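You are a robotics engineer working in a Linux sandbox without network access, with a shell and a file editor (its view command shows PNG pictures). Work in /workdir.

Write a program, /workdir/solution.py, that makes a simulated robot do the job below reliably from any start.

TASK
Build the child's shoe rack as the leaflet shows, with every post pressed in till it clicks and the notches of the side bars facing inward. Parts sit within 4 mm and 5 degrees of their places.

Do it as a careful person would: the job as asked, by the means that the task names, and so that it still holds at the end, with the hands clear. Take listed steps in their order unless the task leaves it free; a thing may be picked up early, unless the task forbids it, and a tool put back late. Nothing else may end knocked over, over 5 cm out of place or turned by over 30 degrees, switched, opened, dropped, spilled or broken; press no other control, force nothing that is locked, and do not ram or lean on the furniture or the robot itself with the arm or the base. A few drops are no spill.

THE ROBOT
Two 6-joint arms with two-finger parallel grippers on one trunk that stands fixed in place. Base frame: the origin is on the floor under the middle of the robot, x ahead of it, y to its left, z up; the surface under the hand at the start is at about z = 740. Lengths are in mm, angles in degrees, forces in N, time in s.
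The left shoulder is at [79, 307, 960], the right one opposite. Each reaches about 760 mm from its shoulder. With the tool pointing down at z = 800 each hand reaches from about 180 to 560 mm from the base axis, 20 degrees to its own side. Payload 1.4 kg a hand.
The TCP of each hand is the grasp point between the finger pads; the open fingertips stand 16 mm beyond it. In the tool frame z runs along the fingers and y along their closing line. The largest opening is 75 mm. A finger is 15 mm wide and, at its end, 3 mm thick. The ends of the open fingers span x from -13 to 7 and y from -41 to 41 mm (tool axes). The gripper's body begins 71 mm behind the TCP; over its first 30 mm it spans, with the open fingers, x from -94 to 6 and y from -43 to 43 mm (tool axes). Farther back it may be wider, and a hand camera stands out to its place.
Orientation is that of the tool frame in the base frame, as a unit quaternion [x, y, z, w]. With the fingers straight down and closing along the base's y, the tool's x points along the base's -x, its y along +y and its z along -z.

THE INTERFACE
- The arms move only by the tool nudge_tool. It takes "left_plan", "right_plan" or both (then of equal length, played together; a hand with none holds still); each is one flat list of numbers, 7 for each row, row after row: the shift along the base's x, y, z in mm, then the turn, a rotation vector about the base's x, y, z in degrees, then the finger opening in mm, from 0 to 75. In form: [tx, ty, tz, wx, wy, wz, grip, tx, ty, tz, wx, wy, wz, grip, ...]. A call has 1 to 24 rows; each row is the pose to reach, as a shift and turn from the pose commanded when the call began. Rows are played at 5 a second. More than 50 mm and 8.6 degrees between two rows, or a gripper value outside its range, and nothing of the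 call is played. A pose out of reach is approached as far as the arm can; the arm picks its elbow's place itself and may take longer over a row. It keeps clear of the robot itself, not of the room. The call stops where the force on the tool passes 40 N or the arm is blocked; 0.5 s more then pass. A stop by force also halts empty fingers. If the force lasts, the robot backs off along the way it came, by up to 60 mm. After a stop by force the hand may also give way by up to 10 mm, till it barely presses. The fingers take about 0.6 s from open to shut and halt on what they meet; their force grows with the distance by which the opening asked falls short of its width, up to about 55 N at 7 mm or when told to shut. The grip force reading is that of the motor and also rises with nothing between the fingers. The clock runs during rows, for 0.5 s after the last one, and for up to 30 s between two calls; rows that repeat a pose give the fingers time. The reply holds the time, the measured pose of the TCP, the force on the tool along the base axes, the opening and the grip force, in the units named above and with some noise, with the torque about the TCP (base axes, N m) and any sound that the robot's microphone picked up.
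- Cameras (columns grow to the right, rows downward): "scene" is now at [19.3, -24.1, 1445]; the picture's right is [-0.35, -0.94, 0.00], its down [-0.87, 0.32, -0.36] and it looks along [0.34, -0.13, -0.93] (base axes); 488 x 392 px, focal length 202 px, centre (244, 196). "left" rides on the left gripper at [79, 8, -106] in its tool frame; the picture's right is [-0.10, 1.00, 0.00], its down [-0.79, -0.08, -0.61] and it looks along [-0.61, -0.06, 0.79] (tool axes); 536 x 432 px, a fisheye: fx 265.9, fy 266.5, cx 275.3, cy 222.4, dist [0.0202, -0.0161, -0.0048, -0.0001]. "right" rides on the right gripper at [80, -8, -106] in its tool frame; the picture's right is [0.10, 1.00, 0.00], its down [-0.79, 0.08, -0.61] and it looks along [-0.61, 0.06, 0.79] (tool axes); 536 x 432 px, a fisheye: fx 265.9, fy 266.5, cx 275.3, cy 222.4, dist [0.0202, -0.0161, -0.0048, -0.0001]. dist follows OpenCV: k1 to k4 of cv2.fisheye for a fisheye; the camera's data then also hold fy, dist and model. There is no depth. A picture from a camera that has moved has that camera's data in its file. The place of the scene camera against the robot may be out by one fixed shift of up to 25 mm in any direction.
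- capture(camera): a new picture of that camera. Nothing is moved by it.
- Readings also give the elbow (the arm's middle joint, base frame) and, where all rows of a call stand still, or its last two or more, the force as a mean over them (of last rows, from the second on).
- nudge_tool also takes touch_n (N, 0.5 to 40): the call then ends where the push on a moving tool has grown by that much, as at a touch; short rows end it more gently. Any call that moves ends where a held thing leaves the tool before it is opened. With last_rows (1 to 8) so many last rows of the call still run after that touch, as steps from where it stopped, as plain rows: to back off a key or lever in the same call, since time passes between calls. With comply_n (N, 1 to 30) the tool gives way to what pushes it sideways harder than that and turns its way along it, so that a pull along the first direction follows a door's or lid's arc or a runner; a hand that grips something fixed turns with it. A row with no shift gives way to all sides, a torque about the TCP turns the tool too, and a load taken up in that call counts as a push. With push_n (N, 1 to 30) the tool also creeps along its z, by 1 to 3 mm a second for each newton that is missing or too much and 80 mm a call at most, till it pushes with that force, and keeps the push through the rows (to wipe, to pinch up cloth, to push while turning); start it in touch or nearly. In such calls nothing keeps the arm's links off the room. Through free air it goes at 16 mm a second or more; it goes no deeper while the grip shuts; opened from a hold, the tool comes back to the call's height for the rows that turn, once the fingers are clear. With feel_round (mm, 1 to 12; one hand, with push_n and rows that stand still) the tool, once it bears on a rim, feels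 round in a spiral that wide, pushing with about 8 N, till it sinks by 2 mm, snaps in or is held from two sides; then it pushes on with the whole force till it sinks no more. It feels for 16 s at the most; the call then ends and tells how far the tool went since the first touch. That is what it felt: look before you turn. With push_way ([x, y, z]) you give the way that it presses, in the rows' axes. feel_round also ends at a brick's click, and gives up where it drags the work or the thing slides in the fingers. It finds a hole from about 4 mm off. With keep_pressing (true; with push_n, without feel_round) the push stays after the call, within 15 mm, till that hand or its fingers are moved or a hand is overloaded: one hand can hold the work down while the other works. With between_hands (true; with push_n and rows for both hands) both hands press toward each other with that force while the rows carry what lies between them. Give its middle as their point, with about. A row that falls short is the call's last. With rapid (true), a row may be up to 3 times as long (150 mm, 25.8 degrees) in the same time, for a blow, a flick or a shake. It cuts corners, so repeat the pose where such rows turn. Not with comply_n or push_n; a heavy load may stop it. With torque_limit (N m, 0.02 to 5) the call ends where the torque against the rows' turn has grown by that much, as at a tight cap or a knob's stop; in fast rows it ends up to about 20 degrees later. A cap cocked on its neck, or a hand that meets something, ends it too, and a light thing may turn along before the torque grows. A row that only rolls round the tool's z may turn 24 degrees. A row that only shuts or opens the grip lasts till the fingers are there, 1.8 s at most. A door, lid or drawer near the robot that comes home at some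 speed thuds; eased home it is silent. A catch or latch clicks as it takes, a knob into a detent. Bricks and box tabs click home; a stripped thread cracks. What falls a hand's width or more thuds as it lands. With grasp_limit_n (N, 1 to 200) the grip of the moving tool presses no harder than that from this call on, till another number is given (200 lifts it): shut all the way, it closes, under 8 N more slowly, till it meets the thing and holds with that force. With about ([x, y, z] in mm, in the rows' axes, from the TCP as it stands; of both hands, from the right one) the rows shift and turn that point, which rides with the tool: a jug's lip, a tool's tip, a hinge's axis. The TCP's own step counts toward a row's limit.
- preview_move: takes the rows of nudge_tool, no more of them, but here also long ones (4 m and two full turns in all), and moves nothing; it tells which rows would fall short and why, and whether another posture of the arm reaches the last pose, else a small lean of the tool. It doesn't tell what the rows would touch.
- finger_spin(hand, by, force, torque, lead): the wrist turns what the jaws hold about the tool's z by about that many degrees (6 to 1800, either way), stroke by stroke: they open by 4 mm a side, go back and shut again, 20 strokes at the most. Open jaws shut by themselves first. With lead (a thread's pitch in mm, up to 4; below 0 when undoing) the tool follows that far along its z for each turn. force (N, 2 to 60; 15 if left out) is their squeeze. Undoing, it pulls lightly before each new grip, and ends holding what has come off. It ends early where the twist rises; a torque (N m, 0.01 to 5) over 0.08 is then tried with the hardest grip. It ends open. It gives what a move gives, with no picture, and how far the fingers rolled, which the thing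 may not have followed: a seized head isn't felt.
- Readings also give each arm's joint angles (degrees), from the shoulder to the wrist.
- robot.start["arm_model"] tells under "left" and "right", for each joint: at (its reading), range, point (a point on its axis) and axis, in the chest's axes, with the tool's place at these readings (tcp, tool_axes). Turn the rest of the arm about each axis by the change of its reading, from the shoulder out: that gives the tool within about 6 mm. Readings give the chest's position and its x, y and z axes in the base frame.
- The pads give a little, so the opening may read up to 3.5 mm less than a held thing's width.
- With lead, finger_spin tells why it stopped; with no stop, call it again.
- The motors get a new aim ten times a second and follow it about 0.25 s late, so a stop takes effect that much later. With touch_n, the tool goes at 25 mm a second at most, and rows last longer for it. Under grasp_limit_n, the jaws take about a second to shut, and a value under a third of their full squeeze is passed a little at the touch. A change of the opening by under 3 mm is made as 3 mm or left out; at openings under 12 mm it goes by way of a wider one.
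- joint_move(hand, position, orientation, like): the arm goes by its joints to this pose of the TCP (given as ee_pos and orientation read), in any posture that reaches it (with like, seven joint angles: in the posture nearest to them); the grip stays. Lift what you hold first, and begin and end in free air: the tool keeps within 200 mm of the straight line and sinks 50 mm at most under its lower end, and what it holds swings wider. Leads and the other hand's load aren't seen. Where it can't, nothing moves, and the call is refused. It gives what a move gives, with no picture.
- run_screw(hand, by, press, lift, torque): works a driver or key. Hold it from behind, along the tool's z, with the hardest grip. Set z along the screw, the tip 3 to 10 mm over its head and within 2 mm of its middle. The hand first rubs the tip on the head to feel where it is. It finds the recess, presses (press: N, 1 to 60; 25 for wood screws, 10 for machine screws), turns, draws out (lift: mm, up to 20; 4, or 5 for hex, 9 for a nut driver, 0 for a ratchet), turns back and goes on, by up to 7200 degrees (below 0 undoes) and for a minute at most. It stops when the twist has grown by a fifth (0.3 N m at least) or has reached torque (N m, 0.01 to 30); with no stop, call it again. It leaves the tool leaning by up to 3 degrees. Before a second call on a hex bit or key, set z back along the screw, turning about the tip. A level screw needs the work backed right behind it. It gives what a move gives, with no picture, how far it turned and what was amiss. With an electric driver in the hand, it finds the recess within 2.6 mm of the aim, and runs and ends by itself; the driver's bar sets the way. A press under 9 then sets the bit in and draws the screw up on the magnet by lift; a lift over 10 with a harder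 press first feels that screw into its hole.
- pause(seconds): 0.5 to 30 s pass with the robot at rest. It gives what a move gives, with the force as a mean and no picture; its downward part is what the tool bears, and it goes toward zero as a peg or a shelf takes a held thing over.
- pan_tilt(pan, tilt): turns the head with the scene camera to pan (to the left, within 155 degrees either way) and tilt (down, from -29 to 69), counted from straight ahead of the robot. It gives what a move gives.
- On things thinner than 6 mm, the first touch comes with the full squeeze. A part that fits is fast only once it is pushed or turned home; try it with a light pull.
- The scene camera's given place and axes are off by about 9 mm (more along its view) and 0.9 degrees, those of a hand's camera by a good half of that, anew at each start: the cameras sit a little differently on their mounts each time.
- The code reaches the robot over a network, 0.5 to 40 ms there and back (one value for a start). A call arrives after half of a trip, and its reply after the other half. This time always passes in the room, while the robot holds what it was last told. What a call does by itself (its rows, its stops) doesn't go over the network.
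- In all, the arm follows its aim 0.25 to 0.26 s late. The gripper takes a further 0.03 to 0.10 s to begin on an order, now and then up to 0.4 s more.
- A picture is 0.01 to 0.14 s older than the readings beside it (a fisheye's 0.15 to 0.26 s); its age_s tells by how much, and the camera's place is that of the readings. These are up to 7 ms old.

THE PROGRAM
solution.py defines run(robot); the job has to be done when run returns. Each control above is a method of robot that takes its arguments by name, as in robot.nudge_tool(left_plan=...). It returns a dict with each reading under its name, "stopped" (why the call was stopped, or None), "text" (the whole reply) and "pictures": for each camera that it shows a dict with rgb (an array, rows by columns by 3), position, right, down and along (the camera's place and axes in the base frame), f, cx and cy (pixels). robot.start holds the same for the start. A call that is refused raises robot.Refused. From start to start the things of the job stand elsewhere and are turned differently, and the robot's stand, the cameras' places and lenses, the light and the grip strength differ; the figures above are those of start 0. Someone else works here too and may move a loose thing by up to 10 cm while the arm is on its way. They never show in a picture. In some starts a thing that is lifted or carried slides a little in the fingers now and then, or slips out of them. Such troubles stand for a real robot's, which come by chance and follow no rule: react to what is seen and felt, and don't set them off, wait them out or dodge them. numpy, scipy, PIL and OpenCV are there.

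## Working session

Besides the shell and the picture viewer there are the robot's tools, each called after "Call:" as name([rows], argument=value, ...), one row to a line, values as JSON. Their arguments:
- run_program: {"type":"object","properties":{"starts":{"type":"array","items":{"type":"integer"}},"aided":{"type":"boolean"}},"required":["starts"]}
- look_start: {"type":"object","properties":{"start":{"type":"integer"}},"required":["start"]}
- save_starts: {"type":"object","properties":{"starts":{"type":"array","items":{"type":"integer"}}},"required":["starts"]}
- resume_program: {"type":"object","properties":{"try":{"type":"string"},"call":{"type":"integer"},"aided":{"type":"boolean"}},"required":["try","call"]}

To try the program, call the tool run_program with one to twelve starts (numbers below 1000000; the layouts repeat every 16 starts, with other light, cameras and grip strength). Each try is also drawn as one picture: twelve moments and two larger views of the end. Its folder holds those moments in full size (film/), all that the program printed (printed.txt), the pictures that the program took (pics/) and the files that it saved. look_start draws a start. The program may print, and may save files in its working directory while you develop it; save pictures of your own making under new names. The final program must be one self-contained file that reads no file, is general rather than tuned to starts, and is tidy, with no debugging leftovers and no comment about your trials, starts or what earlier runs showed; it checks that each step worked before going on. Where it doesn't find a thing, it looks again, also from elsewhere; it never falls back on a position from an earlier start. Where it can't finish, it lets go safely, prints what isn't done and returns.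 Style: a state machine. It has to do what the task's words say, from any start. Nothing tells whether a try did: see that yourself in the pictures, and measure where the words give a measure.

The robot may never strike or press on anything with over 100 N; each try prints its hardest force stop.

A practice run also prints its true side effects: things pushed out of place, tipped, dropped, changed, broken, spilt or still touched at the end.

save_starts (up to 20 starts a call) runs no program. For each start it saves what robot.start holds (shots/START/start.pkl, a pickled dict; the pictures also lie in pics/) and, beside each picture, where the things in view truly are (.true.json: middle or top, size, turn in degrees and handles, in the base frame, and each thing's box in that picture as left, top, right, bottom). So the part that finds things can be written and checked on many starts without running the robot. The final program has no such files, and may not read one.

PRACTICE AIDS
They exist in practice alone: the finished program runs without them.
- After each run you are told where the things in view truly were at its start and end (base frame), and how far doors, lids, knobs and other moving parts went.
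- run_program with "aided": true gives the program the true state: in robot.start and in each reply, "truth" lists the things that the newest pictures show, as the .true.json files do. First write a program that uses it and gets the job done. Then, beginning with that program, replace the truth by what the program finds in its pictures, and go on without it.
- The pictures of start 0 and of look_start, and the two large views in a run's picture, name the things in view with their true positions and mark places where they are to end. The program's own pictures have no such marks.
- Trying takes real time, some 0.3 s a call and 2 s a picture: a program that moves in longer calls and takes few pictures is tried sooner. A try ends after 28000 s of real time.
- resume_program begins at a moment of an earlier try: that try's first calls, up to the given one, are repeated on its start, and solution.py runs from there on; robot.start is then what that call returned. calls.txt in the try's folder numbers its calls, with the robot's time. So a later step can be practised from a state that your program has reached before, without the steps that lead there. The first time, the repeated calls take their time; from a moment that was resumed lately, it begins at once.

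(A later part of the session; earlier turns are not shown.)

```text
start 13: the program crashed; ended at 6 s after 5 calls; force stops 0; side effects: none; picture: runs/023_start13/film.png
truly, at the start (base frame, mm): bottom shelf middle [487.0, -35.0, 753.0], turned -91.0 degrees; middle side bar middle [409.0, 396.0, 760.0], turned -98.0 degrees; middle side bar middle [417.0, 204.0, 760.0], turned 98.0 degrees; rack rail middle [471.0, -276.0, 758.0], turned -1.0 degrees; rack rail middle [470.0, -316.0, 758.0], turned -1.0 degrees; rack rail middle [469.0, -356.0, 758.0], turned -1.0 degrees; top side bar middle [387.0, 326.0, 759.0], turned -88.0 degrees; top side bar middle [347.0, -8.0, 759.0], turned -16.0 degrees; rack rail middle [468.0, -396.0, 758.0], turned -1.0 degrees; rack rail middle [467.0, -436.0, 758.0], turned -1.0 degrees; rack rail middle [466.0, -476.0, 758.0], turned -1.0 degrees; rack post middle [556.0, 348.0, 807.0], turned -76.0 degrees; rack post middle [568.0, 300.0, 807.0], turned -76.0 degrees; rack post middle [580.0, 251.0, 807.0], turned -76.0 degrees; rack post middle [592.0, 202.0, 807.0], turned -76.0 degrees; rack post middle [605.0, 360.0, 807.0], turned -76.0 degrees
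truly, at the end (base frame, mm): bottom shelf middle [487.0, -35.0, 753.0], turned -91.0 degrees; middle side bar middle [409.0, 396.0, 760.0], turned -98.0 degrees; middle side bar middle [417.0, 204.0, 760.0], turned 98.0 degrees; rack rail middle [471.0, -276.0, 758.0], turned -1.0 degrees; rack rail middle [470.0, -316.0, 758.0], turned -1.0 degrees; rack rail middle [469.0, -356.0, 758.0], turned -1.0 degrees; top side bar middle [387.0, 326.0, 759.0], turned -88.0 degrees; top side bar middle [347.0, -8.0, 759.0], turned -16.0 degrees; rack rail middle [468.0, -396.0, 758.0], turned -1.0 degrees; rack rail middle [467.0, -436.0, 758.0], turned -1.0 degrees; rack rail middle [466.0, -476.0, 758.0], turned -1.0 degrees; rack post middle [556.0, 348.0, 807.0], turned -76.0 degrees; rack post middle [568.0, 300.0, 807.0], turned -76.0 degrees; rack post middle [580.0, 251.0, 807.0], turned -76.0 degrees; rack post middle [592.0, 202.0, 807.0], turned -76.0 degrees; rack post middle [605.0, 360.0, 807.0], turned -76.0 degrees
solution.py:969: RuntimeWarning: invalid value encountered in sqrt
  reach = np.clip(1.5 + 1.5 * np.sqrt(np.sum(J @ unsure * J, 1)), 2, 18)
Traceback (most recent call last):
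  File "solution.py", line 2727, in run
    else: Job(robot).run()
          ~~~~~~~~~~~~~~^^
  File "solution.py", line 2029, in run
    state = getattr(self, state)()
  File "solution.py", line 2717, in state
    try: return f(s)
                ~^^^
  File "solution.py", line 2338, in survey
    self.sight.discover(overview, (150, 700))
    ~~~~~~~~~~~~~~~~~~~^^^^^^^^^^^^^^^^^^^^^^
  File "solution.py", line 1227, in discover
    self.follow_all(view, belief.group(missing.pop(0)))
    ~~~~~~~~~~~~~~~^^^^^^^^^^^^^^^^^^^^^^^^^^^^^^^^^^^^
  File "solution.py", line 1061, in follow_all
    return {thing: self.follow(view, thing) for thing in sorted(things, key=prominence, reverse=True)}
                   ~~~~~~~~~~~^^^^^^^^^^^^^
  File "solution.py", line 2692, in follow
    FITS[t] = f = _follow(s, view, t); return f
                  ~~~~~~~^^^^^^^^^^^^
  File "solution.py", line 1038, in follow
    fit = self.fit_known(view, thing)
  File "solution.py", line 1018, in fit_known
    fit, narrow = attempt(), belief.P.copy()
                  ~~~~~~~^^
  File "solution.py", line 1016, in attempt
    return self.fit(view, thing.kind, X, doubt, surroundings, thing.hand == view.name)
           ~~~~~~~~^^^^^^^^^^^^^^^^^^^^^^^^^^^^^^^^^^^^^^^^^^^^^^^^^^^^^^^^^^^^^^^^^^^
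  File "solution.py", line 970, in fit
    offset, found = view.edges(uv, normal, kind.colour, reach)
                    ~~~~~~~~~~^^^^^^^^^^^^^^^^^^^^^^^^^^^^^^^^
  File "solution.py", line 814, in edges
    steps = np.arange(-reach.max() - 3, reach.max() + 6, 0.5)
ValueError: arange: cannot compute length

start 14: the program crashed; ended at 6 s after 5 calls; force stops 0; side effects: none; picture: runs/023_start14/film.png
truly, at the start (base frame, mm): bottom shelf middle [438.0, 10.0, 753.0], turned -91.0 degrees; middle side bar middle [616.0, 365.0, 760.0], turned -178.0 degrees; middle side bar middle [353.0, 330.0, 760.0], turned 83.0 degrees; rack rail middle [417.0, -222.0, 758.0], turned 0.0 degrees; rack rail middle [417.0, -262.0, 758.0], turned 0.0 degrees; rack rail middle [418.0, -302.0, 758.0], turned 0.0 degrees; top side bar middle [363.0, 391.0, 759.0], turned -96.0 degrees; top side bar middle [370.0, 215.0, 759.0], turned 86.0 degrees; rack rail middle [418.0, -342.0, 758.0], turned 0.0 degrees; rack rail middle [418.0, -382.0, 758.0], turned 0.0 degrees; rack rail middle [418.0, -422.0, 758.0], turned 0.0 degrees; rack post middle [496.0, 401.0, 807.0], turned -84.0 degrees; rack post middle [501.0, 351.0, 807.0], turned -84.0 degrees; rack post middle [506.0, 301.0, 807.0], turned -84.0 degrees; rack post middle [511.0, 251.0, 807.0], turned -84.0 degrees; rack post middle [546.0, 406.0, 807.0], turned -84.0 degrees
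truly, at the end (base frame, mm): bottom shelf middle [438.0, 10.0, 753.0], turned -91.0 degrees; middle side bar middle [616.0, 365.0, 760.0], turned -178.0 degrees; middle side bar middle [353.0, 330.0, 760.0], turned 83.0 degrees; rack rail middle [417.0, -222.0, 758.0], turned 0.0 degrees; rack rail middle [417.0, -262.0, 758.0], turned 0.0 degrees; rack rail middle [418.0, -302.0, 758.0], turned 0.0 degrees; top side bar middle [363.0, 391.0, 759.0], turned -96.0 degrees; top side bar middle [370.0, 215.0, 759.0], turned 86.0 degrees; rack rail middle [418.0, -342.0, 758.0], turned 0.0 degrees; rack rail middle [418.0, -382.0, 758.0], turned 0.0 degrees; rack rail middle [418.0, -422.0, 758.0], turned 0.0 degrees; rack post middle [496.0, 401.0, 807.0], turned -84.0 degrees; rack post middle [501.0, 351.0, 807.0], turned -84.0 degrees; rack post middle [506.0, 301.0, 807.0], turned -84.0 degrees; rack post middle [511.0, 251.0, 807.0], turned -84.0 degrees; rack post middle [546.0, 406.0, 807.0], turned -84.0 degrees
solution.py:969: RuntimeWarning: invalid value encountered in sqrt
  reach = np.clip(1.5 + 1.5 * np.sqrt(np.sum(J @ unsure * J, 1)), 2, 18)
Traceback (most recent call last):
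  File "solution.py", line 2727, in run
    else: Job(robot).run()
          ~~~~~~~~~~~~~~^^
  File "solution.py", line 2029, in run
    state = getattr(self, state)()
  File "solution.py", line 2717, in state
    try: return f(s)
                ~^^^
  File "solution.py", line 2338, in survey
    self.sight.discover(overview, (150, 700))
    ~~~~~~~~~~~~~~~~~~~^^^^^^^^^^^^^^^^^^^^^^
  File "solution.py", line 1227, in discover
    self.follow_all(view, belief.group(missing.pop(0)))
    ~~~~~~~~~~~~~~~^^^^^^^^^^^^^^^^^^^^^^^^^^^^^^^^^^^^
  File "solution.py", line 1061, in follow_all
    return {thing: self.follow(view, thing) for thing in sorted(things, key=prominence, reverse=True)}
                   ~~~~~~~~~~~^^^^^^^^^^^^^
  File "solution.py", line 2692, in follow
    FITS[t] = f = _follow(s, view, t); return f
                  ~~~~~~~^^^^^^^^^^^^
  File "solution.py", line 1038, in follow
    fit = self.fit_known(view, thing)
  File "solution.py", line 1018, in fit_known
    fit, narrow = attempt(), belief.P.copy()
                  ~~~~~~~^^
  File "solution.py", line 1016, in attempt
    return self.fit(view, thing.kind, X, doubt, surroundings, thing.hand == view.name)
           ~~~~~~~~^^^^^^^^^^^^^^^^^^^^^^^^^^^^^^^^^^^^^^^^^^^^^^^^^^^^^^^^^^^^^^^^^^^
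  File "solution.py", line 970, in fit
    offset, found = view.edges(uv, normal, kind.colour, reach)
                    ~~~~~~~~~~^^^^^^^^^^^^^^^^^^^^^^^^^^^^^^^^
  File "solution.py", line 814, in edges
    steps = np.arange(-reach.max() - 3, reach.max() + 6, 0.5)
ValueError: arange: cannot compute length

start 15: the program crashed; ended at 6 s after 5 calls; force stops 0; side effects: none; picture: runs/023_start15/film.png
truly, at the start (base frame, mm): bottom shelf middle [375.0, 3.0, 753.0], turned -80.0 degrees; middle side bar middle [278.0, 487.0, 760.0], turned -53.0 degrees; middle side bar middle [310.0, 297.0, 760.0], turned 109.0 degrees; rack rail middle [364.0, -230.0, 758.0], turned 1.0 degrees; rack rail middle [364.0, -270.0, 758.0], turned 1.0 degrees; rack rail middle [365.0, -310.0, 758.0], turned 1.0 degrees; top side bar middle [321.0, 384.0, 759.0], turned 87.0 degrees; top side bar middle [321.0, 222.0, 759.0], turned 92.0 degrees; rack rail middle [365.0, -350.0, 758.0], turned 1.0 degrees; rack rail middle [366.0, -390.0, 758.0], turned 1.0 degrees; rack rail middle [367.0, -430.0, 758.0], turned 1.0 degrees; rack post middle [497.0, 386.0, 807.0], turned -105.0 degrees; rack post middle [484.0, 338.0, 807.0], turned -105.0 degrees; rack post middle [470.0, 290.0, 807.0], turned -105.0 degrees; rack post middle [457.0, 241.0, 807.0], turned -105.0 degrees; rack post middle [545.0, 373.0, 807.0], turned -105.0 degrees
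truly, at the end (base frame, mm): bottom shelf middle [375.0, 3.0, 753.0], turned -80.0 degrees; middle side bar middle [278.0, 487.0, 760.0], turned -53.0 degrees; middle side bar middle [310.0, 297.0, 760.0], turned 109.0 degrees; rack rail middle [364.0, -230.0, 758.0], turned 1.0 degrees; rack rail middle [364.0, -270.0, 758.0], turned 1.0 degrees; rack rail middle [365.0, -310.0, 758.0], turned 1.0 degrees; top side bar middle [321.0, 384.0, 759.0], turned 87.0 degrees; top side bar middle [321.0, 222.0, 759.0], turned 92.0 degrees; rack rail middle [365.0, -350.0, 758.0], turned 1.0 degrees; rack rail middle [366.0, -390.0, 758.0], turned 1.0 degrees; rack rail middle [367.0, -430.0, 758.0], turned 1.0 degrees; rack post middle [497.0, 386.0, 807.0], turned -105.0 degrees; rack post middle [484.0, 338.0, 807.0], turned -105.0 degrees; rack post middle [470.0, 290.0, 807.0], turned -105.0 degrees; rack post middle [457.0, 241.0, 807.0], turned -105.0 degrees; rack post middle [545.0, 373.0, 807.0], turned -105.0 degrees
solution.py:969: RuntimeWarning: invalid value encountered in sqrt
  reach = np.clip(1.5 + 1.5 * np.sqrt(np.sum(J @ unsure * J, 1)), 2, 18)
Traceback (most recent call last):
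  File "solution.py", line 2727, in run
    else: Job(robot).run()
          ~~~~~~~~~~~~~~^^
  File "solution.py", line 2029, in run
    state = getattr(self, state)()
  File "solution.py", line 2717, in state
    try: return f(s)
                ~^^^
  File "solution.py", line 2338, in survey
    self.sight.discover(overview, (150, 700))
    ~~~~~~~~~~~~~~~~~~~^^^^^^^^^^^^^^^^^^^^^^
  File "solution.py", line 1227, in discover
    self.follow_all(view, belief.group(missing.pop(0)))
    ~~~~~~~~~~~~~~~^^^^^^^^^^^^^^^^^^^^^^^^^^^^^^^^^^^^
  File "solution.py", line 1061, in follow_all
    return {thing: self.follow(view, thing) for thing in sorted(things, key=prominence, reverse=True)}
                   ~~~~~~~~~~~^^^^^^^^^^^^^
  File "solution.py", line 2692, in follow
    FITS[t] = f = _follow(s, view, t); return f
                  ~~~~~~~^^^^^^^^^^^^
  File "solution.py", line 1038, in follow
    fit = self.fit_known(view, thing)
  File "solution.py", line 1018, in fit_known
    fit, narrow = attempt(), belief.P.copy()
                  ~~~~~~~^^
  File "solution.py", line 1016, in attempt
    return self.fit(view, thing.kind, X, doubt, surroundings, thing.hand == view.name)
           ~~~~~~~~^^^^^^^^^^^^^^^^^^^^^^^^^^^^^^^^^^^^^^^^^^^^^^^^^^^^^^^^^^^^^^^^^^^
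  File "solution.py", line 970, in fit
    offset, found = view.edges(uv, normal, kind.colour, reach)
                    ~~~~~~~~~~^^^^^^^^^^^^^^^^^^^^^^^^^^^^^^^^
  File "solution.py", line 814, in edges
    steps = np.arange(-reach.max() - 3, reach.max() + 6, 0.5)
ValueError: arange: cannot compute length
```

```bash
cd /workdir; sed -i 's/np.diag(\[0, 0, 0, 0, 0, 0, 3, 3, 3\])/np.diag(np.repeat([0.0, 3.0], [6, 3]))/' src/d_sight.py; grep -n "np.repeat" src/d_sight.py; ./mk.sh; head -12 dev/t75.py | cut -c1-200; timeout 500 python dev/t75.py 22.6 22.7 2>&1 | tail -8 | cut -c1-220;  timeout 300 python dev/t66.py bq 22.6 22.10 2>&1 | tail -8 | cut -c1-220
```

```text
243:        prior, H = np.diag(np.repeat([0.0, 3.0], [6, 3])), None
from common import *
# re-filters the survey with the present code
np.set_printoptions(precision=1)
IM={}
def survey(run):
    f=folder(run); ev=events(f); first=next(i for i,a in enumerate(ev) if 'look' in os.path.basename(a))
    looks=list(itertools.takewhile(lambda x:'look' in os.path.basename(x),ev[first:])); job=load_obj(looks[0]); b=job.belief; views={h:[] for h in HANDS}
    for a in job.arms.values(): a.wait=lambda:None
    for h in HANDS:
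        g=f'{f}/pics/000_{h}'; p=json.load(open(g+'.json')); p['rgb']=cv2.imread(g+'.png')[:,:,::-1]
        if not os.environ.get('NF'): job.sight.find_fingers(h,[View(h,p)])
    f0=job.sight.follow; F={}
    m [ 3.7 -7.6 -0.1] e [13.5 -5.9 -0. ] e [ 3.8 -3.4 -0. ] ra[-1.1 -6.2  0. ] ra[-1.9 -6.2  0. ] ra[-2.9 -6.3  0. ] id[12.  -6.3  0.3] id[ 9.9 -6.   0.2] ra[-3.7 -6.3  0. ] ra[-4.6 -6.3  0. ] ra[-5.4 -6.3  0.1] po[ 11.
22.7 8 l 11 po5:112 po6:99 po10:95 po4:103 po3:116 po7:80
22.7 12 l 14 po5:118 po6:114 po9:114 po10:118
22.7 16 l 14 po3:105 po4:105 po7:95 po8:99 po5:112 po6:87 po9:85
22.7 20 r 14 
22.7 24 r 21 ra16:93 ra17:82 ra18:87 ra15:91 ra19:79 ra20:6
22.7 28 r 21 ra18:85 ra19:70 ra20:7 ra15:90 ra16:89 ra17:77
    m [ 4.4 -2.5 -0. ] e [ 5.5 -2.8  0. ] e [ 4.8 -2.9 -0. ] ra[ 106.4 -222.5   12. ] ra[ 3.3 -0.6  0. ] ra[ 3.2 -0.7  0. ] id[ 5.2 -2.7  0.2] id[ 4.3 -2.5  0.2] ra[ 3.1 -0.6  0.1] ra[ 3.  -0.7  0.1] ra[ 2.8 -0.7  0.1] p
mean [-0.69  0.47  0.18  0.78  0.25] std [ 0.99  0.95  0.65  0.07  0.79] lateral rms 1.60 max 3.49
```

Call:
run_program(starts=[0,2,3,5,6,7,9,11,12,13,14,15], aided=true)

```text
start 0: the program ran to its end; ended at 1048 s after 689 calls; force stops 0; side effects: none; picture: runs/024_start0/film.png
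truly, at the start (base frame, mm): bottom shelf middle [357.0, -115.0, 753.0], turned -89.0 degrees; middle side bar middle [251.0, 298.0, 760.0], turned -92.0 degrees; middle side bar middle [241.0, 139.0, 760.0], turned 96.0 degrees; rack rail middle [325.0, -359.0, 758.0], turned 0.0 degrees; rack rail middle [325.0, -399.0, 758.0], turned 0.0 degrees; rack rail middle [325.0, -439.0, 758.0], turned 0.0 degrees; top side bar middle [241.0, 203.0, 759.0], turned -85.0 degrees; top side bar middle [287.0, 86.0, 759.0], turned 88.0 degrees; rack rail middle [325.0, -479.0, 758.0], turned 0.0 degrees; rack rail middle [325.0, -519.0, 758.0], turned 0.0 degrees; rack rail middle [325.0, -559.0, 758.0], turned 0.0 degrees; rack post middle [415.0, 274.0, 807.0], turned -87.0 degrees; rack post middle [417.0, 224.0, 807.0], turned -87.0 degrees; rack post middle [420.0, 174.0, 807.0], turned -87.0 degrees; rack post middle [422.0, 124.0, 807.0], turned -87.0 degrees; rack post middle [465.0, 276.0, 807.0], turned -87.0 degrees
truly, at the end (base frame, mm): bottom shelf middle [355.0, -117.0, 753.0], turned -90.0 degrees; middle side bar middle [354.0, 38.0, 868.0], turned -90.0 degrees; middle side bar middle [356.0, -273.0, 868.0], turned 90.0 degrees; rack rail middle [355.0, -119.0, 874.0], turned 90.0 degrees; rack rail middle [395.0, -118.0, 874.0], turned 90.0 degrees; rack rail middle [315.0, -120.0, 996.0], turned 91.0 degrees; top side bar middle [353.0, 39.0, 989.0], turned -90.0 degrees; top side bar middle [356.0, -274.0, 989.0], turned 90.0 degrees; rack rail middle [355.0, -120.0, 996.0], turned 90.0 degrees; rack rail middle [315.0, -119.0, 874.0], turned 91.0 degrees; rack rail middle [395.0, -120.0, 996.0], turned 91.0 degrees; rack post middle [282.0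, 37.0, 807.0], turned -134.0 degrees; rack post middle [426.0, 39.0, 929.0], turned -135.0 degrees; rack post middle [426.0, 38.0, 807.0], turned -15.0 degrees; rack post middle [428.0, -272.0, 807.0], turned -90.0 degrees; rack post middle [282.0, 38.0, 929.0], turned -151.0 degrees
lower far left post, pick: the middle bar is not where it was
The rack is built.
calls 689 real 2004 {'preview_move': 118, 'preview_move n': 118, 'nudge_tool': 1339, 'nudge_tool n': 350, 'capture': 231, 'capture n': 117, 'pause': 152, 'pause n': 104}

start 2: the program ran to its end; ended at 1059 s after 683 calls; force stops 0; side effects: none; picture: runs/024_start2/film.png
truly, at the start (base frame, mm): bottom shelf middle [369.0, 33.0, 753.0], turned -86.0 degrees; middle side bar middle [289.0, 489.0, 760.0], turned 66.0 degrees; middle side bar middle [244.0, 280.0, 760.0], turned 72.0 degrees; rack rail middle [324.0, -202.0, 758.0], turned -2.0 degrees; rack rail middle [323.0, -242.0, 758.0], turned -2.0 degrees; rack rail middle [322.0, -282.0, 758.0], turned -2.0 degrees; top side bar middle [242.0, 395.0, 759.0], turned -85.0 degrees; top side bar middle [214.0, 43.0, 759.0], turned -1.0 degrees; rack rail middle [321.0, -322.0, 758.0], turned -2.0 degrees; rack rail middle [319.0, -362.0, 758.0], turned -2.0 degrees; rack rail middle [318.0, -402.0, 758.0], turned -2.0 degrees; rack post middle [440.0, 428.0, 807.0], turned -98.0 degrees; rack post middle [434.0, 379.0, 807.0], turned -98.0 degrees; rack post middle [427.0, 329.0, 807.0], turned -98.0 degrees; rack post middle [420.0, 279.0, 807.0], turned -98.0 degrees; rack post middle [490.0, 421.0, 807.0], turned -98.0 degrees
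truly, at the end (base frame, mm): bottom shelf middle [369.0, 33.0, 753.0], turned -86.0 degrees; middle side bar middle [359.0, 188.0, 868.0], turned -86.0 degrees; middle side bar middle [379.0, -122.0, 868.0], turned 94.0 degrees; rack rail middle [369.0, 30.0, 996.0], turned 94.0 degrees; rack rail middle [329.0, 29.0, 874.0], turned 94.0 degrees; rack rail middle [330.0, 28.0, 996.0], turned 94.0 degrees; top side bar middle [379.0, -123.0, 989.0], turned 94.0 degrees; top side bar middle [359.0, 189.0, 989.0], turned -86.0 degrees; rack rail middle [416.0, 39.0, 1003.0], turned 96.0 degrees; rack rail middle [409.0, 34.0, 874.0], turned 94.0 degrees; rack rail middle [369.0, 31.0, 874.0], turned 94.0 degrees; rack post middle [307.0, -127.0, 807.0], turned 123.0 degrees; rack post middle [287.0, 183.0, 807.0], turned -161.0 degrees; rack post middle [451.0, -117.0, 807.0], turned -161.0 degrees; rack post middle [431.0, 192.0, 807.0], turned -145.0 degrees; rack post middle [307.0, -127.0, 929.0], turned -87.0 degrees
upper far right post: stopped in row 8 (left hand): the arm was blocked; the commanded pose is now the measured one
upper middle rail, check_rails: the rail doesn't lie in its notches
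The rack is built.
calls 683 real 2084 {'preview_move': 130, 'preview_move n': 122, 'nudge_tool': 1421, 'nudge_tool n': 352, 'capture': 225, 'capture n': 111, 'pause': 151, 'pause n': 98}

start 3: the program ran to its end; ended at 714 s after 466 calls; force stops 0; side effects: none; picture: runs/024_start3/film.png
truly, at the start (base frame, mm): bottom shelf middle [451.0, -72.0, 753.0], turned -100.0 degrees; middle side bar middle [449.0, 381.0, 760.0], turned 29.0 degrees; middle side bar middle [415.0, 200.0, 760.0], turned 97.0 degrees; rack rail middle [475.0, -308.0, 758.0], turned 0.0 degrees; rack rail middle [475.0, -348.0, 758.0], turned 0.0 degrees; rack rail middle [475.0, -388.0, 758.0], turned 0.0 degrees; top side bar middle [677.0, 175.0, 759.0], turned -10.0 degrees; top side bar middle [414.0, 143.0, 759.0], turned 88.0 degrees; rack rail middle [475.0, -428.0, 758.0], turned 0.0 degrees; rack rail middle [475.0, -468.0, 758.0], turned 0.0 degrees; rack rail middle [475.0, -508.0, 758.0], turned 0.0 degrees; rack post middle [559.0, 310.0, 807.0], turned -92.0 degrees; rack post middle [558.0, 260.0, 807.0], turned -92.0 degrees; rack post middle [556.0, 210.0, 807.0], turned -92.0 degrees; rack post middle [554.0, 160.0, 807.0], turned -92.0 degrees; rack post middle [609.0, 308.0, 807.0], turned -92.0 degrees
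truly, at the end (base frame, mm): bottom shelf middle [453.0, -73.0, 753.0], turned -100.0 degrees; middle side bar middle [479.0, 81.0, 868.0], turned -100.0 degrees; middle side bar middle [426.0, -225.0, 868.0], turned 80.0 degrees; rack rail middle [475.0, -306.0, 758.0], turned 0.0 degrees; rack rail middle [492.0, -81.0, 874.0], turned 80.0 degrees; rack rail middle [475.0, -386.0, 758.0], turned 0.0 degrees; top side bar middle [677.0, 175.0, 759.0], turned -10.0 degrees; top side bar middle [414.0, 143.0, 759.0], turned 88.0 degrees; rack rail middle [475.0, -426.0, 758.0], turned 0.0 degrees; rack rail middle [452.0, -74.0, 874.0], turned 80.0 degrees; rack rail middle [413.0, -67.0, 874.0], turned 80.0 degrees; rack post middle [550.0, 68.0, 807.0], turned -144.0 degrees; rack post middle [408.0, 92.0, 807.0], turned -69.0 degrees; rack post middle [355.0, -213.0, 807.0], turned -129.0 degrees; rack post middle [497.0, -238.0, 807.0], turned -39.0 degrees; rack post middle [550.0, 68.0, 929.0], turned -40.0 degrees
lower near right post: stopped in row 6 (left hand): the arm was blocked; the commanded pose is now the measured one
upper far left post: stopped in row 6 (left hand): the arm was blocked; the commanded pose is now the measured one
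upper far right post, press: the post is not where it was
upper near right post, choose: no hand can bring a post there
upper near right post, choose: no hand can bring a post there
upper near right post, choose: no hand can bring a post there
upper near right post, choose: no hand can bring a post there
upper near right post, choose: no hand can bring a post there
upper near right post, choose: no hand can bring a post there
upper near right post, choose: no hand can bring a post there
upper near right post, choose: no hand can bring a post there
upper near right post, choose: no hand can bring a post there
upper near right post, choose: no hand can bring a post there
upper near right post, choose: no hand can bring a post there
Not done: upper near right post, left top bar, right top bar, upper far rail, upper middle rail, upper near rail
calls 466 real 1424 {'preview_move': 69, 'preview_move n': 69, 'nudge_tool': 939, 'nudge_tool n': 240, 'capture': 183, 'capture n': 84, 'pause': 113, 'pause n': 73}

start 5: the program ran to its end; ended at 1075 s after 710 calls; force stops 0; side effects: none; picture: runs/024_start5/film.png
truly, at the start (base frame, mm): bottom shelf middle [317.0, -78.0, 753.0], turned -106.0 degrees; middle side bar middle [240.0, 380.0, 760.0], turned 159.0 degrees; middle side bar middle [246.0, 206.0, 760.0], turned 90.0 degrees; rack rail middle [325.0, -309.0, 758.0], turned 0.0 degrees; rack rail middle [325.0, -349.0, 758.0], turned 0.0 degrees; rack rail middle [325.0, -389.0, 758.0], turned 0.0 degrees; top side bar middle [271.0, 262.0, 759.0], turned -94.0 degrees; top side bar middle [261.0, 150.0, 759.0], turned -85.0 degrees; rack rail middle [325.0, -429.0, 758.0], turned 0.0 degrees; rack rail middle [325.0, -469.0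, 758.0], turned 0.0 degrees; rack rail middle [325.0, -509.0, 758.0], turned 0.0 degrees; rack post middle [458.0, 329.0, 807.0], turned -104.0 degrees; rack post middle [445.0, 280.0, 807.0], turned -104.0 degrees; rack post middle [433.0, 232.0, 807.0], turned -104.0 degrees; rack post middle [421.0, 183.0, 807.0], turned -104.0 degrees; rack post middle [506.0, 317.0, 807.0], turned -104.0 degrees
truly, at the end (base frame, mm): bottom shelf middle [317.0, -77.0, 753.0], turned -106.0 degrees; middle side bar middle [273.0, -226.0, 868.0], turned 74.0 degrees; middle side bar middle [361.0, 71.0, 868.0], turned -106.0 degrees; rack rail middle [356.0, -89.0, 996.0], turned 74.0 degrees; rack rail middle [355.0, -90.0, 874.0], turned 74.0 degrees; rack rail middle [278.0, -68.0, 996.0], turned 74.0 degrees; top side bar middle [273.0, -227.0, 989.0], turned 74.0 degrees; top side bar middle [361.0, 72.0, 989.0], turned -106.0 degrees; rack rail middle [317.0, -78.0, 996.0], turned 74.0 degrees; rack rail middle [317.0, -79.0, 874.0], turned 74.0 degrees; rack rail middle [278.0, -67.0, 874.0], turned 74.0 degrees; rack post middle [430.0, 51.0, 929.0], turned -107.0 degrees; rack post middle [204.0, -205.0, 807.0], turned 73.0 degrees; rack post middle [292.0, 92.0, 807.0], turned -151.0 degrees; rack post middle [430.0, 51.0, 807.0], turned 179.0 degrees; rack post middle [204.0, -206.0, 929.0], turned 134.0 degrees
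upper near right post, fit: the post doesn't go in
right top bar, pick: a move fell short
upper near rail, choose: no hand can bring a rail there
upper near rail, choose: no hand can bring a rail there
upper near rail, choose: no hand can bring a rail there
upper near rail, choose: no hand can bring a rail there
upper near rail, choose: no hand can bring a rail there
The rack is built.
calls 710 real 2110 {'preview_move': 113, 'preview_move n': 118, 'nudge_tool': 1421, 'nudge_tool n': 366, 'capture': 244, 'capture n': 120, 'pause': 172, 'pause n': 106}

start 6: the program ran to its end; ended at 1020 s after 678 calls; force stops 0; side effects: none; picture: runs/024_start6/film.png
truly, at the start (base frame, mm): bottom shelf middle [494.0, 57.0, 753.0], turned -91.0 degrees; middle side bar middle [428.0, 493.0, 760.0], turned 84.0 degrees; middle side bar middle [331.0, 82.0, 760.0], turned 167.0 degrees; rack rail middle [475.0, -159.0, 758.0], turned 0.0 degrees; rack rail middle [475.0, -199.0, 758.0], turned 0.0 degrees; rack rail middle [475.0, -239.0, 758.0], turned 0.0 degrees; top side bar middle [393.0, 428.0, 759.0], turned -97.0 degrees; top side bar middle [399.0, 326.0, 759.0], turned -64.0 degrees; rack rail middle [475.0, -279.0, 758.0], turned 0.0 degrees; rack rail middle [475.0, -319.0, 758.0], turned 0.0 degrees; rack rail middle [475.0, -359.0, 758.0], turned 0.0 degrees; rack post middle [571.0, 427.0, 807.0], turned -90.0 degrees; rack post middle [571.0, 377.0, 807.0], turned -90.0 degrees; rack post middle [571.0, 327.0, 807.0], turned -90.0 degrees; rack post middle [571.0, 277.0, 807.0], turned -90.0 degrees; rack post middle [621.0, 427.0, 807.0], turned -90.0 degrees
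truly, at the end (base frame, mm): bottom shelf middle [494.0, 57.0, 753.0], turned -91.0 degrees; middle side bar middle [490.0, -99.0, 868.0], turned 89.0 degrees; middle side bar middle [498.0, 212.0, 868.0], turned -92.0 degrees; rack rail middle [493.0, 48.0, 996.0], turned 89.0 degrees; rack rail middle [454.0, 56.0, 874.0], turned 89.0 degrees; rack rail middle [454.0, 49.0, 996.0], turned 89.0 degrees; top side bar middle [498.0, 213.0, 989.0], turned -92.0 degrees; top side bar middle [490.0, -106.0, 989.0], turned 89.0 degrees; rack rail middle [586.0, 79.0, 819.0], turned 110.0 degrees; rack rail middle [494.0, 55.0, 874.0], turned 89.0 degrees; rack rail middle [533.0, 54.0, 874.0], turned 89.0 degrees; rack post middle [418.0, -96.0, 807.0], turned -107.0 degrees; rack post middle [426.0, 214.0, 807.0], turned -136.0 degrees; rack post middle [562.0, -100.0, 807.0], turned 178.0 degrees; rack post middle [570.0, 210.0, 807.0], turned -46.0 degrees; rack post middle [418.0, -100.0, 929.0], turned -77.0 degrees
upper far left post, pick: the top bar has been moved
upper far rail, check_rails: the rail doesn't lie in its notches
The rack is built.
calls 678 real 1991 {'preview_move': 96, 'preview_move n': 99, 'nudge_tool': 1354, 'nudge_tool n': 356, 'capture': 230, 'capture n': 118, 'pause': 158, 'pause n': 105}

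start 7: the program ran to its end; ended at 977 s after 606 calls; force stops 0; side effects: none; picture: runs/024_start7/film.png
truly, at the start (base frame, mm): bottom shelf middle [424.0, -10.0, 753.0], turned -86.0 degrees; middle side bar middle [275.0, 436.0, 760.0], turned -180.0 degrees; middle side bar middle [320.0, 252.0, 760.0], turned 90.0 degrees; rack rail middle [272.0, -37.0, 746.0], turned -89.0 degrees; rack rail middle [375.0, -299.0, 758.0], turned 0.0 degrees; rack rail middle [375.0, -339.0, 758.0], turned 0.0 degrees; top side bar middle [301.0, 304.0, 759.0], turned -86.0 degrees; top side bar middle [332.0, 209.0, 759.0], turned 91.0 degrees; rack rail middle [375.0, -379.0, 758.0], turned 0.0 degrees; rack rail middle [375.0, -419.0, 758.0], turned 0.0 degrees; rack rail middle [375.0, -459.0, 758.0], turned 0.0 degrees; rack post middle [483.0, 396.0, 807.0], turned -95.0 degrees; rack post middle [478.0, 346.0, 807.0], turned -95.0 degrees; rack post middle [473.0, 297.0, 807.0], turned -95.0 degrees; rack post middle [468.0, 247.0, 807.0], turned -95.0 degrees; rack post middle [532.0, 391.0, 807.0], turned -95.0 degrees
truly, at the end (base frame, mm): bottom shelf middle [424.0, -10.0, 753.0], turned -86.0 degrees; middle side bar middle [414.0, 145.0, 868.0], turned -87.0 degrees; middle side bar middle [434.0, -165.0, 868.0], turned 94.0 degrees; rack rail middle [266.0, -19.0, 746.0], turned -90.0 degrees; rack rail middle [464.0, -9.0, 874.0], turned 94.0 degrees; rack rail middle [425.0, -11.0, 996.0], turned 94.0 degrees; top side bar middle [434.0, -165.0, 989.0], turned 94.0 degrees; top side bar middle [415.0, 145.0, 989.0], turned -87.0 degrees; rack rail middle [465.0, -6.0, 996.0], turned 94.0 degrees; rack rail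 middle [424.0, -11.0, 874.0], turned 94.0 degrees; rack rail middle [384.0, -14.0, 874.0], turned 94.0 degrees; rack post middle [362.0, -169.0, 807.0], turned -131.0 degrees; rack post middle [343.0, 140.0, 807.0], turned -131.0 degrees; rack post middle [506.0, -160.0, 807.0], turned 79.0 degrees; rack post middle [362.0, -169.0, 929.0], turned 169.0 degrees; rack post middle [342.0, 140.0, 929.0], turned -117.0 degrees
upper near rail, choose: no hand can bring a rail there
upper near rail, choose: no hand can bring a rail there
upper near rail, choose: no hand can bring a rail there
upper near rail, choose: no hand can bring a rail there
upper near rail, choose: no hand can bring a rail there
upper near rail, choose: no hand can bring a rail there
upper near rail, choose: no hand can bring a rail there
upper near rail, choose: no hand can bring a rail there
upper near rail, choose: no hand can bring a rail there
upper near rail, choose: no hand can bring a rail there
upper near rail, choose: no hand can bring a rail there
Not done: upper far rail, upper middle rail, upper near rail
calls 606 real 1873 {'preview_move': 118, 'preview_move n': 96, 'nudge_tool': 1243, 'nudge_tool n': 321, 'capture': 211, 'capture n': 101, 'pause': 139, 'pause n': 88}

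start 9: the program ran to its end; ended at 515 s after 355 calls; force stops 0; side effects: none; picture: runs/024_start9/film.png
truly, at the start (base frame, mm): bottom shelf middle [429.0, -1.0, 753.0], turned -74.0 degrees; middle side bar middle [442.0, 485.0, 760.0], turned -170.0 degrees; middle side bar middle [345.0, 290.0, 760.0], turned 93.0 degrees; rack rail middle [413.0, -225.0, 758.0], turned 0.0 degrees; rack rail middle [413.0, -265.0, 758.0], turned 0.0 degrees; rack rail middle [413.0, -305.0, 758.0], turned 0.0 degrees; top side bar middle [380.0, 359.0, 759.0], turned -86.0 degrees; top side bar middle [344.0, 240.0, 759.0], turned 90.0 degrees; rack rail middle [413.0, -345.0, 758.0], turned 0.0 degrees; rack rail middle [413.0, -385.0, 758.0], turned 0.0 degrees; rack rail middle [412.0, -425.0, 758.0], turned 0.0 degrees; rack post middle [536.0, 411.0, 807.0], turned -96.0 degrees; rack post middle [530.0, 361.0, 807.0], turned -96.0 degrees; rack post middle [525.0, 312.0, 807.0], turned -96.0 degrees; rack post middle [520.0, 262.0, 807.0], turned -96.0 degrees; rack post middle [585.0, 406.0, 807.0], turned -96.0 degrees
truly, at the end (base frame, mm): bottom shelf middle [428.0, -1.0, 753.0], turned -74.0 degrees; middle side bar middle [387.0, 149.0, 868.0], turned -74.0 degrees; middle side bar middle [364.0, -46.0, 770.0], turned 48.0 degrees; rack rail middle [413.0, -225.0, 758.0], turned 0.0 degrees; rack rail middle [413.0, -265.0, 758.0], turned 0.0 degrees; rack rail middle [413.0, -305.0, 758.0], turned 0.0 degrees; top side bar middle [380.0, 359.0, 759.0], turned -86.0 degrees; top side bar middle [344.0, 240.0, 759.0], turned 90.0 degrees; rack rail middle [413.0, -345.0, 758.0], turned 0.0 degrees; rack rail middle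 [413.0, -385.0, 758.0], turned 0.0 degrees; rack rail middle [412.0, -425.0, 758.0], turned 0.0 degrees; rack post middle [401.0, -170.0, 807.0], turned -164.0 degrees; rack post middle [317.0, 129.0, 807.0], turned -132.0 degrees; rack post middle [540.0, -131.0, 807.0], turned -179.0 degrees; rack post middle [586.0, 407.0, 807.0], turned -96.0 degrees; rack post middle [580.0, 357.0, 807.0], turned -96.0 degrees
lower far right post: stopped in row 8 (left hand): the arm was blocked; the commanded pose is now the measured one
right middle bar, fit: stopped in row 10 (right hand): the held thing left the tool; the commanded pose is now the measured one
right middle bar, recover: the middle bar has slipped out of the fingers
right middle bar, pick: the middle bar is not where it was
right middle bar, search: no middle bar is to be found
Not done: right middle bar, lower far rail, lower middle rail, lower near rail, upper far left post, upper far right post, upper near left post, upper near right post, left top bar, right top bar, upper far rail, upper middle rail, upper near rail
calls 355 real 975 {'preview_move': 76, 'preview_move n': 68, 'nudge_tool': 544, 'nudge_tool n': 149, 'capture': 154, 'capture n': 72, 'pause': 86, 'pause n': 66}

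start 11: the program ran to its end; ended at 1117 s after 719 calls; force stops 0; side effects: none; picture: runs/024_start11/film.png
truly, at the start (base frame, mm): bottom shelf middle [469.0, -39.0, 753.0], turned -70.0 degrees; middle side bar middle [411.0, 423.0, 760.0], turned -61.0 degrees; middle side bar middle [428.0, 253.0, 760.0], turned 85.0 degrees; rack rail middle [460.0, -282.0, 758.0], turned 1.0 degrees; rack rail middle [461.0, -322.0, 758.0], turned 1.0 degrees; rack rail middle [462.0, -362.0, 758.0], turned 1.0 degrees; top side bar middle [395.0, 314.0, 759.0], turned -82.0 degrees; top side bar middle [419.0, 197.0, 759.0], turned 91.0 degrees; rack rail middle [463.0, -402.0, 758.0], turned 1.0 degrees; rack rail middle [463.0, -442.0, 758.0], turned 1.0 degrees; rack rail middle [464.0, -482.0, 758.0], turned 1.0 degrees; rack post middle [593.0, 373.0, 807.0], turned -104.0 degrees; rack post middle [581.0, 324.0, 807.0], turned -104.0 degrees; rack post middle [569.0, 276.0, 807.0], turned -104.0 degrees; rack post middle [557.0, 227.0, 807.0], turned -104.0 degrees; rack post middle [641.0, 361.0, 807.0], turned -104.0 degrees
truly, at the end (base frame, mm): bottom shelf middle [469.0, -39.0, 753.0], turned -70.0 degrees; middle side bar middle [415.0, 106.0, 868.0], turned -70.0 degrees; middle side bar middle [522.0, -185.0, 868.0], turned 110.0 degrees; rack rail middle [508.0, -29.0, 996.0], turned -70.0 degrees; rack rail middle [506.0, -27.0, 874.0], turned -70.0 degrees; rack rail middle [471.0, -43.0, 996.0], turned 110.0 degrees; top side bar middle [415.0, 108.0, 989.0], turned -70.0 degrees; top side bar middle [523.0, -188.0, 989.0], turned 110.0 degrees; rack rail middle [433.0, -57.0, 996.0], turned 110.0 degrees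; rack rail middle [469.0, -41.0, 874.0], turned 110.0 degrees; rack rail middle [432.0, -54.0, 874.0], turned 110.0 degrees; rack post middle [454.0, -210.0, 807.0], turned 155.0 degrees; rack post middle [348.0, 82.0, 807.0], turned -158.0 degrees; rack post middle [589.0, -160.0, 807.0], turned 96.0 degrees; rack post middle [454.0, -211.0, 929.0], turned 36.0 degrees; rack post middle [348.0, 82.0, 929.0], turned -175.0 degrees
right top bar, pick: the top bar has been moved
The rack is built.
calls 719 real 2117 {'preview_move': 110, 'preview_move n': 108, 'nudge_tool': 1442, 'nudge_tool n': 374, 'capture': 237, 'capture n': 125, 'pause': 169, 'pause n': 112}

start 12: the program ran to its end; ended at 1435 s after 1001 calls; force stops 0; side effects: none; picture: runs/024_start12/film.png
truly, at the start (base frame, mm): bottom shelf middle [351.0, 36.0, 753.0], turned 96.0 degrees; middle side bar middle [273.0, 462.0, 760.0], turned 21.0 degrees; middle side bar middle [236.0, 295.0, 760.0], turned 91.0 degrees; rack rail middle [316.0, -216.0, 758.0], turned 0.0 degrees; rack rail middle [316.0, -256.0, 758.0], turned 0.0 degrees; rack rail middle [316.0, -296.0, 758.0], turned 0.0 degrees; top side bar middle [257.0, 347.0, 759.0], turned -87.0 degrees; top side bar middle [270.0, 242.0, 759.0], turned 90.0 degrees; rack rail middle [316.0, -336.0, 758.0], turned 0.0 degrees; rack rail middle [315.0, -376.0, 758.0], turned 0.0 degrees; rack rail middle [315.0, -416.0, 758.0], turned 0.0 degrees; rack post middle [401.0, 416.0, 807.0], turned -90.0 degrees; rack post middle [402.0, 366.0, 807.0], turned -90.0 degrees; rack post middle [402.0, 316.0, 807.0], turned -90.0 degrees; rack post middle [402.0, 266.0, 807.0], turned -90.0 degrees; rack post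 middle [451.0, 416.0, 807.0], turned -90.0 degrees
truly, at the end (base frame, mm): bottom shelf middle [351.0, 36.0, 753.0], turned 96.0 degrees; middle side bar middle [334.0, 190.0, 868.0], turned -84.0 degrees; middle side bar middle [368.0, -118.0, 868.0], turned 96.0 degrees; rack rail middle [352.0, 35.0, 874.0], turned 96.0 degrees; rack rail middle [312.0, 31.0, 874.0], turned 96.0 degrees; rack rail middle [312.0, 31.0, 996.0], turned 96.0 degrees; top side bar middle [368.0, -118.0, 989.0], turned 96.0 degrees; top side bar middle [335.0, 190.0, 989.0], turned -84.0 degrees; rack rail middle [352.0, 37.0, 996.0], turned 96.0 degrees; rack rail middle [390.0, 39.0, 874.0], turned 96.0 degrees; rack rail middle [443.0, 19.0, 820.0], turned 76.0 degrees; rack post middle [296.0, -126.0, 807.0], turned 141.0 degrees; rack post middle [263.0, 183.0, 807.0], turned -99.0 degrees; rack post middle [439.0, -110.0, 807.0], turned -129.0 degrees; rack post middle [406.0, 198.0, 807.0], turned -85.0 degrees; rack post middle [296.0, -126.0, 929.0], turned -174.0 degrees
upper far right post: stopped in row 7 (left hand): the arm was blocked; the commanded pose is now the measured one
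right top bar, pick: the robot would not follow the way
right top bar, pick: the robot would not follow the way
upper far rail, check_rails: the rail doesn't lie in its notches
upper far rail, check_rails: the rail doesn't lie in its notches
upper far rail, check_rails: the rail doesn't lie in its notches
upper far rail, check_rails: the rail doesn't lie in its notches
upper far rail, check_rails: the rail doesn't lie in its notches
upper far rail, check_rails: the rail doesn't lie in its notches
upper far rail, pick: the fingers missed the rail
upper far rail, pick: the fingers missed the rail
upper far rail, pick: the fingers missed the rail
upper far rail, pick: the fingers missed the rail
upper far rail, pick: the fingers missed the rail
Not done: upper far rail, upper middle rail, upper near rail
calls 1001 real 2669 {'preview_move': 158, 'preview_move n': 195, 'nudge_tool': 1781, 'nudge_tool n': 473, 'capture': 315, 'capture n': 173, 'pause': 218, 'pause n': 160}

start 13: the program ran to its end; ended at 966 s after 626 calls; force stops 0; side effects: none; picture: runs/024_start13/film.png
truly, at the start (base frame, mm): bottom shelf middle [487.0, -35.0, 753.0], turned -91.0 degrees; middle side bar middle [409.0, 396.0, 760.0], turned -98.0 degrees; middle side bar middle [417.0, 204.0, 760.0], turned 98.0 degrees; rack rail middle [471.0, -276.0, 758.0], turned -1.0 degrees; rack rail middle [470.0, -316.0, 758.0], turned -1.0 degrees; rack rail middle [469.0, -356.0, 758.0], turned -1.0 degrees; top side bar middle [387.0, 326.0, 759.0], turned -88.0 degrees; top side bar middle [347.0, -8.0, 759.0], turned -16.0 degrees; rack rail middle [468.0, -396.0, 758.0], turned -1.0 degrees; rack rail middle [467.0, -436.0, 758.0], turned -1.0 degrees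; rack rail middle [466.0, -476.0, 758.0], turned -1.0 degrees; rack post middle [556.0, 348.0, 807.0], turned -76.0 degrees; rack post middle [568.0, 300.0, 807.0], turned -76.0 degrees; rack post middle [580.0, 251.0, 807.0], turned -76.0 degrees; rack post middle [592.0, 202.0, 807.0], turned -76.0 degrees; rack post middle [605.0, 360.0, 807.0], turned -76.0 degrees
truly, at the end (base frame, mm): bottom shelf middle [484.0, -35.0, 753.0], turned -91.0 degrees; middle side bar middle [487.0, 120.0, 868.0], turned -91.0 degrees; middle side bar middle [481.0, -191.0, 868.0], turned 89.0 degrees; rack rail middle [524.0, -38.0, 996.0], turned 89.0 degrees; rack rail middle [524.0, -37.0, 874.0], turned 89.0 degrees; rack rail middle [445.0, -37.0, 996.0], turned 89.0 degrees; top side bar middle [487.0, 120.0, 989.0], turned -91.0 degrees; top side bar middle [482.0, -192.0, 989.0], turned 89.0 degrees; rack rail middle [484.0, -37.0, 996.0], turned 89.0 degrees; rack rail middle [484.0, -37.0, 874.0], turned 89.0 degrees; rack rail middle [444.0, -36.0, 874.0], turned 89.0 degrees; rack post middle [559.0, 118.0, 807.0], turned -46.0 degrees; rack post middle [553.0, -192.0, 807.0], turned 135.0 degrees; rack post middle [415.0, 121.0, 807.0], turned -76.0 degrees; rack post middle [409.0, -189.0, 807.0], turned -106.0 degrees; rack post middle [559.0, 118.0, 929.0], turned -91.0 degrees
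lower near right post: stopped in row 6 (left hand): the arm was blocked; the commanded pose is now the measured one
upper near right post: stopped in row 6 (left hand): the arm was blocked; the commanded pose is now the measured one
left top bar, pick: stopped in row 5 (left hand): the held thing left the tool; the commanded pose is now the measured one
left top bar, recover: the top bar has slipped out of the fingers
The rack is built.
calls 626 real 1884 {'preview_move': 93, 'preview_move n': 97, 'nudge_tool': 1295, 'nudge_tool n': 324, 'capture': 218, 'capture n': 109, 'pause': 145, 'pause n': 96}

start 14: the program ran to its end; ended at 927 s after 605 calls; force stops 0; side effects: none; picture: runs/024_start14/film.png
truly, at the start (base frame, mm): bottom shelf middle [438.0, 10.0, 753.0], turned -91.0 degrees; middle side bar middle [616.0, 365.0, 760.0], turned -178.0 degrees; middle side bar middle [353.0, 330.0, 760.0], turned 83.0 degrees; rack rail middle [417.0, -222.0, 758.0], turned 0.0 degrees; rack rail middle [417.0, -262.0, 758.0], turned 0.0 degrees; rack rail middle [418.0, -302.0, 758.0], turned 0.0 degrees; top side bar middle [363.0, 391.0, 759.0], turned -96.0 degrees; top side bar middle [370.0, 215.0, 759.0], turned 86.0 degrees; rack rail middle [418.0, -342.0, 758.0], turned 0.0 degrees; rack rail middle [418.0, -382.0, 758.0], turned 0.0 degrees; rack rail middle [418.0, -422.0, 758.0], turned 0.0 degrees; rack post middle [496.0, 401.0, 807.0], turned -84.0 degrees; rack post middle [501.0, 351.0, 807.0], turned -84.0 degrees; rack post middle [506.0, 301.0, 807.0], turned -84.0 degrees; rack post middle [511.0, 251.0, 807.0], turned -84.0 degrees; rack post middle [546.0, 406.0, 807.0], turned -84.0 degrees
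truly, at the end (base frame, mm): bottom shelf middle [438.0, 10.0, 753.0], turned -91.0 degrees; middle side bar middle [441.0, 165.0, 868.0], turned -91.0 degrees; middle side bar middle [435.0, -145.0, 868.0], turned 89.0 degrees; rack rail middle [438.0, 8.0, 996.0], turned 89.0 degrees; rack rail middle [397.0, 10.0, 874.0], turned 89.0 degrees; rack rail middle [398.0, 9.0, 996.0], turned 89.0 degrees; top side bar middle [441.0, 166.0, 989.0], turned -91.0 degrees; top side bar middle [435.0, -146.0, 989.0], turned 89.0 degrees; rack rail middle [478.0, 8.0, 996.0], turned 89.0 degrees; rack rail middle [438.0, 9.0, 874.0], turned 89.0 degrees; rack rail middle [478.0, 8.0, 874.0], turned 89.0 degrees; rack post middle [513.0, 164.0, 929.0], turned -91.0 degrees; rack post middle [507.0, -147.0, 929.0], turned 75.0 degrees; rack post middle [369.0, 167.0, 929.0], turned -121.0 degrees; rack post middle [363.0, -144.0, 929.0], turned -136.0 degrees; rack post middle [513.0, 164.0, 807.0], turned -151.0 degrees
lower far right post: stopped in row 7 (left hand): the arm was blocked; the commanded pose is now the measured one
left middle bar, pick: the middle bar is not where it was
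The rack is built.
calls 605 real 1810 {'preview_move': 94, 'preview_move n': 94, 'nudge_tool': 1210, 'nudge_tool n': 314, 'capture': 222, 'capture n': 105, 'pause': 138, 'pause n': 92}

start 15: the program ran to its end; ended at 952 s after 608 calls; force stops 0; side effects: none; picture: runs/024_start15/film.png
truly, at the start (base frame, mm): bottom shelf middle [375.0, 3.0, 753.0], turned -80.0 degrees; middle side bar middle [278.0, 487.0, 760.0], turned -53.0 degrees; middle side bar middle [310.0, 297.0, 760.0], turned 109.0 degrees; rack rail middle [364.0, -230.0, 758.0], turned 1.0 degrees; rack rail middle [364.0, -270.0, 758.0], turned 1.0 degrees; rack rail middle [365.0, -310.0, 758.0], turned 1.0 degrees; top side bar middle [321.0, 384.0, 759.0], turned 87.0 degrees; top side bar middle [321.0, 222.0, 759.0], turned 92.0 degrees; rack rail middle [365.0, -350.0, 758.0], turned 1.0 degrees; rack rail middle [366.0, -390.0, 758.0], turned 1.0 degrees; rack rail middle [367.0, -430.0, 758.0], turned 1.0 degrees; rack post middle [497.0, 386.0, 807.0], turned -105.0 degrees; rack post middle [484.0, 338.0, 807.0], turned -105.0 degrees; rack post middle [470.0, 290.0, 807.0], turned -105.0 degrees; rack post middle [457.0, 241.0, 807.0], turned -105.0 degrees; rack post middle [545.0, 373.0, 807.0], turned -105.0 degrees
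truly, at the end (base frame, mm): bottom shelf middle [375.0, 3.0, 753.0], turned -80.0 degrees; middle side bar middle [349.0, 156.0, 868.0], turned -80.0 degrees; middle side bar middle [401.0, -150.0, 868.0], turned 100.0 degrees; rack rail middle [415.0, 8.0, 874.0], turned 100.0 degrees; rack rail middle [375.0, 1.0, 874.0], turned 100.0 degrees; rack rail middle [336.0, -5.0, 996.0], turned 100.0 degrees; top side bar middle [402.0, -150.0, 989.0], turned 100.0 degrees; top side bar middle [349.0, 156.0, 989.0], turned -80.0 degrees; rack rail middle [376.0, 1.0, 996.0], turned 100.0 degrees; rack rail middle [336.0, -5.0, 874.0], turned 100.0 degrees; rack rail middle [416.0, 8.0, 996.0], turned 100.0 degrees; rack post middle [330.0, -162.0, 807.0], turned 129.0 degrees; rack post middle [278.0, 144.0, 807.0], turned -171.0 degrees; rack post middle [472.0, -138.0, 807.0], turned 145.0 degrees; rack post middle [472.0, -138.0, 929.0], turned -67.0 degrees; rack post middle [330.0, -162.0, 929.0], turned -155.0 degrees
lower far right post: stopped in row 6 (left hand): the arm was blocked; the commanded pose is now the measured one
upper far right post: stopped in row 6 (left hand): the arm was blocked; the commanded pose is now the measured one
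The rack is built.
calls 608 real 1827 {'preview_move': 110, 'preview_move n': 101, 'nudge_tool': 1216, 'nudge_tool n': 316, 'capture': 217, 'capture n': 102, 'pause': 137, 'pause n': 89}
```

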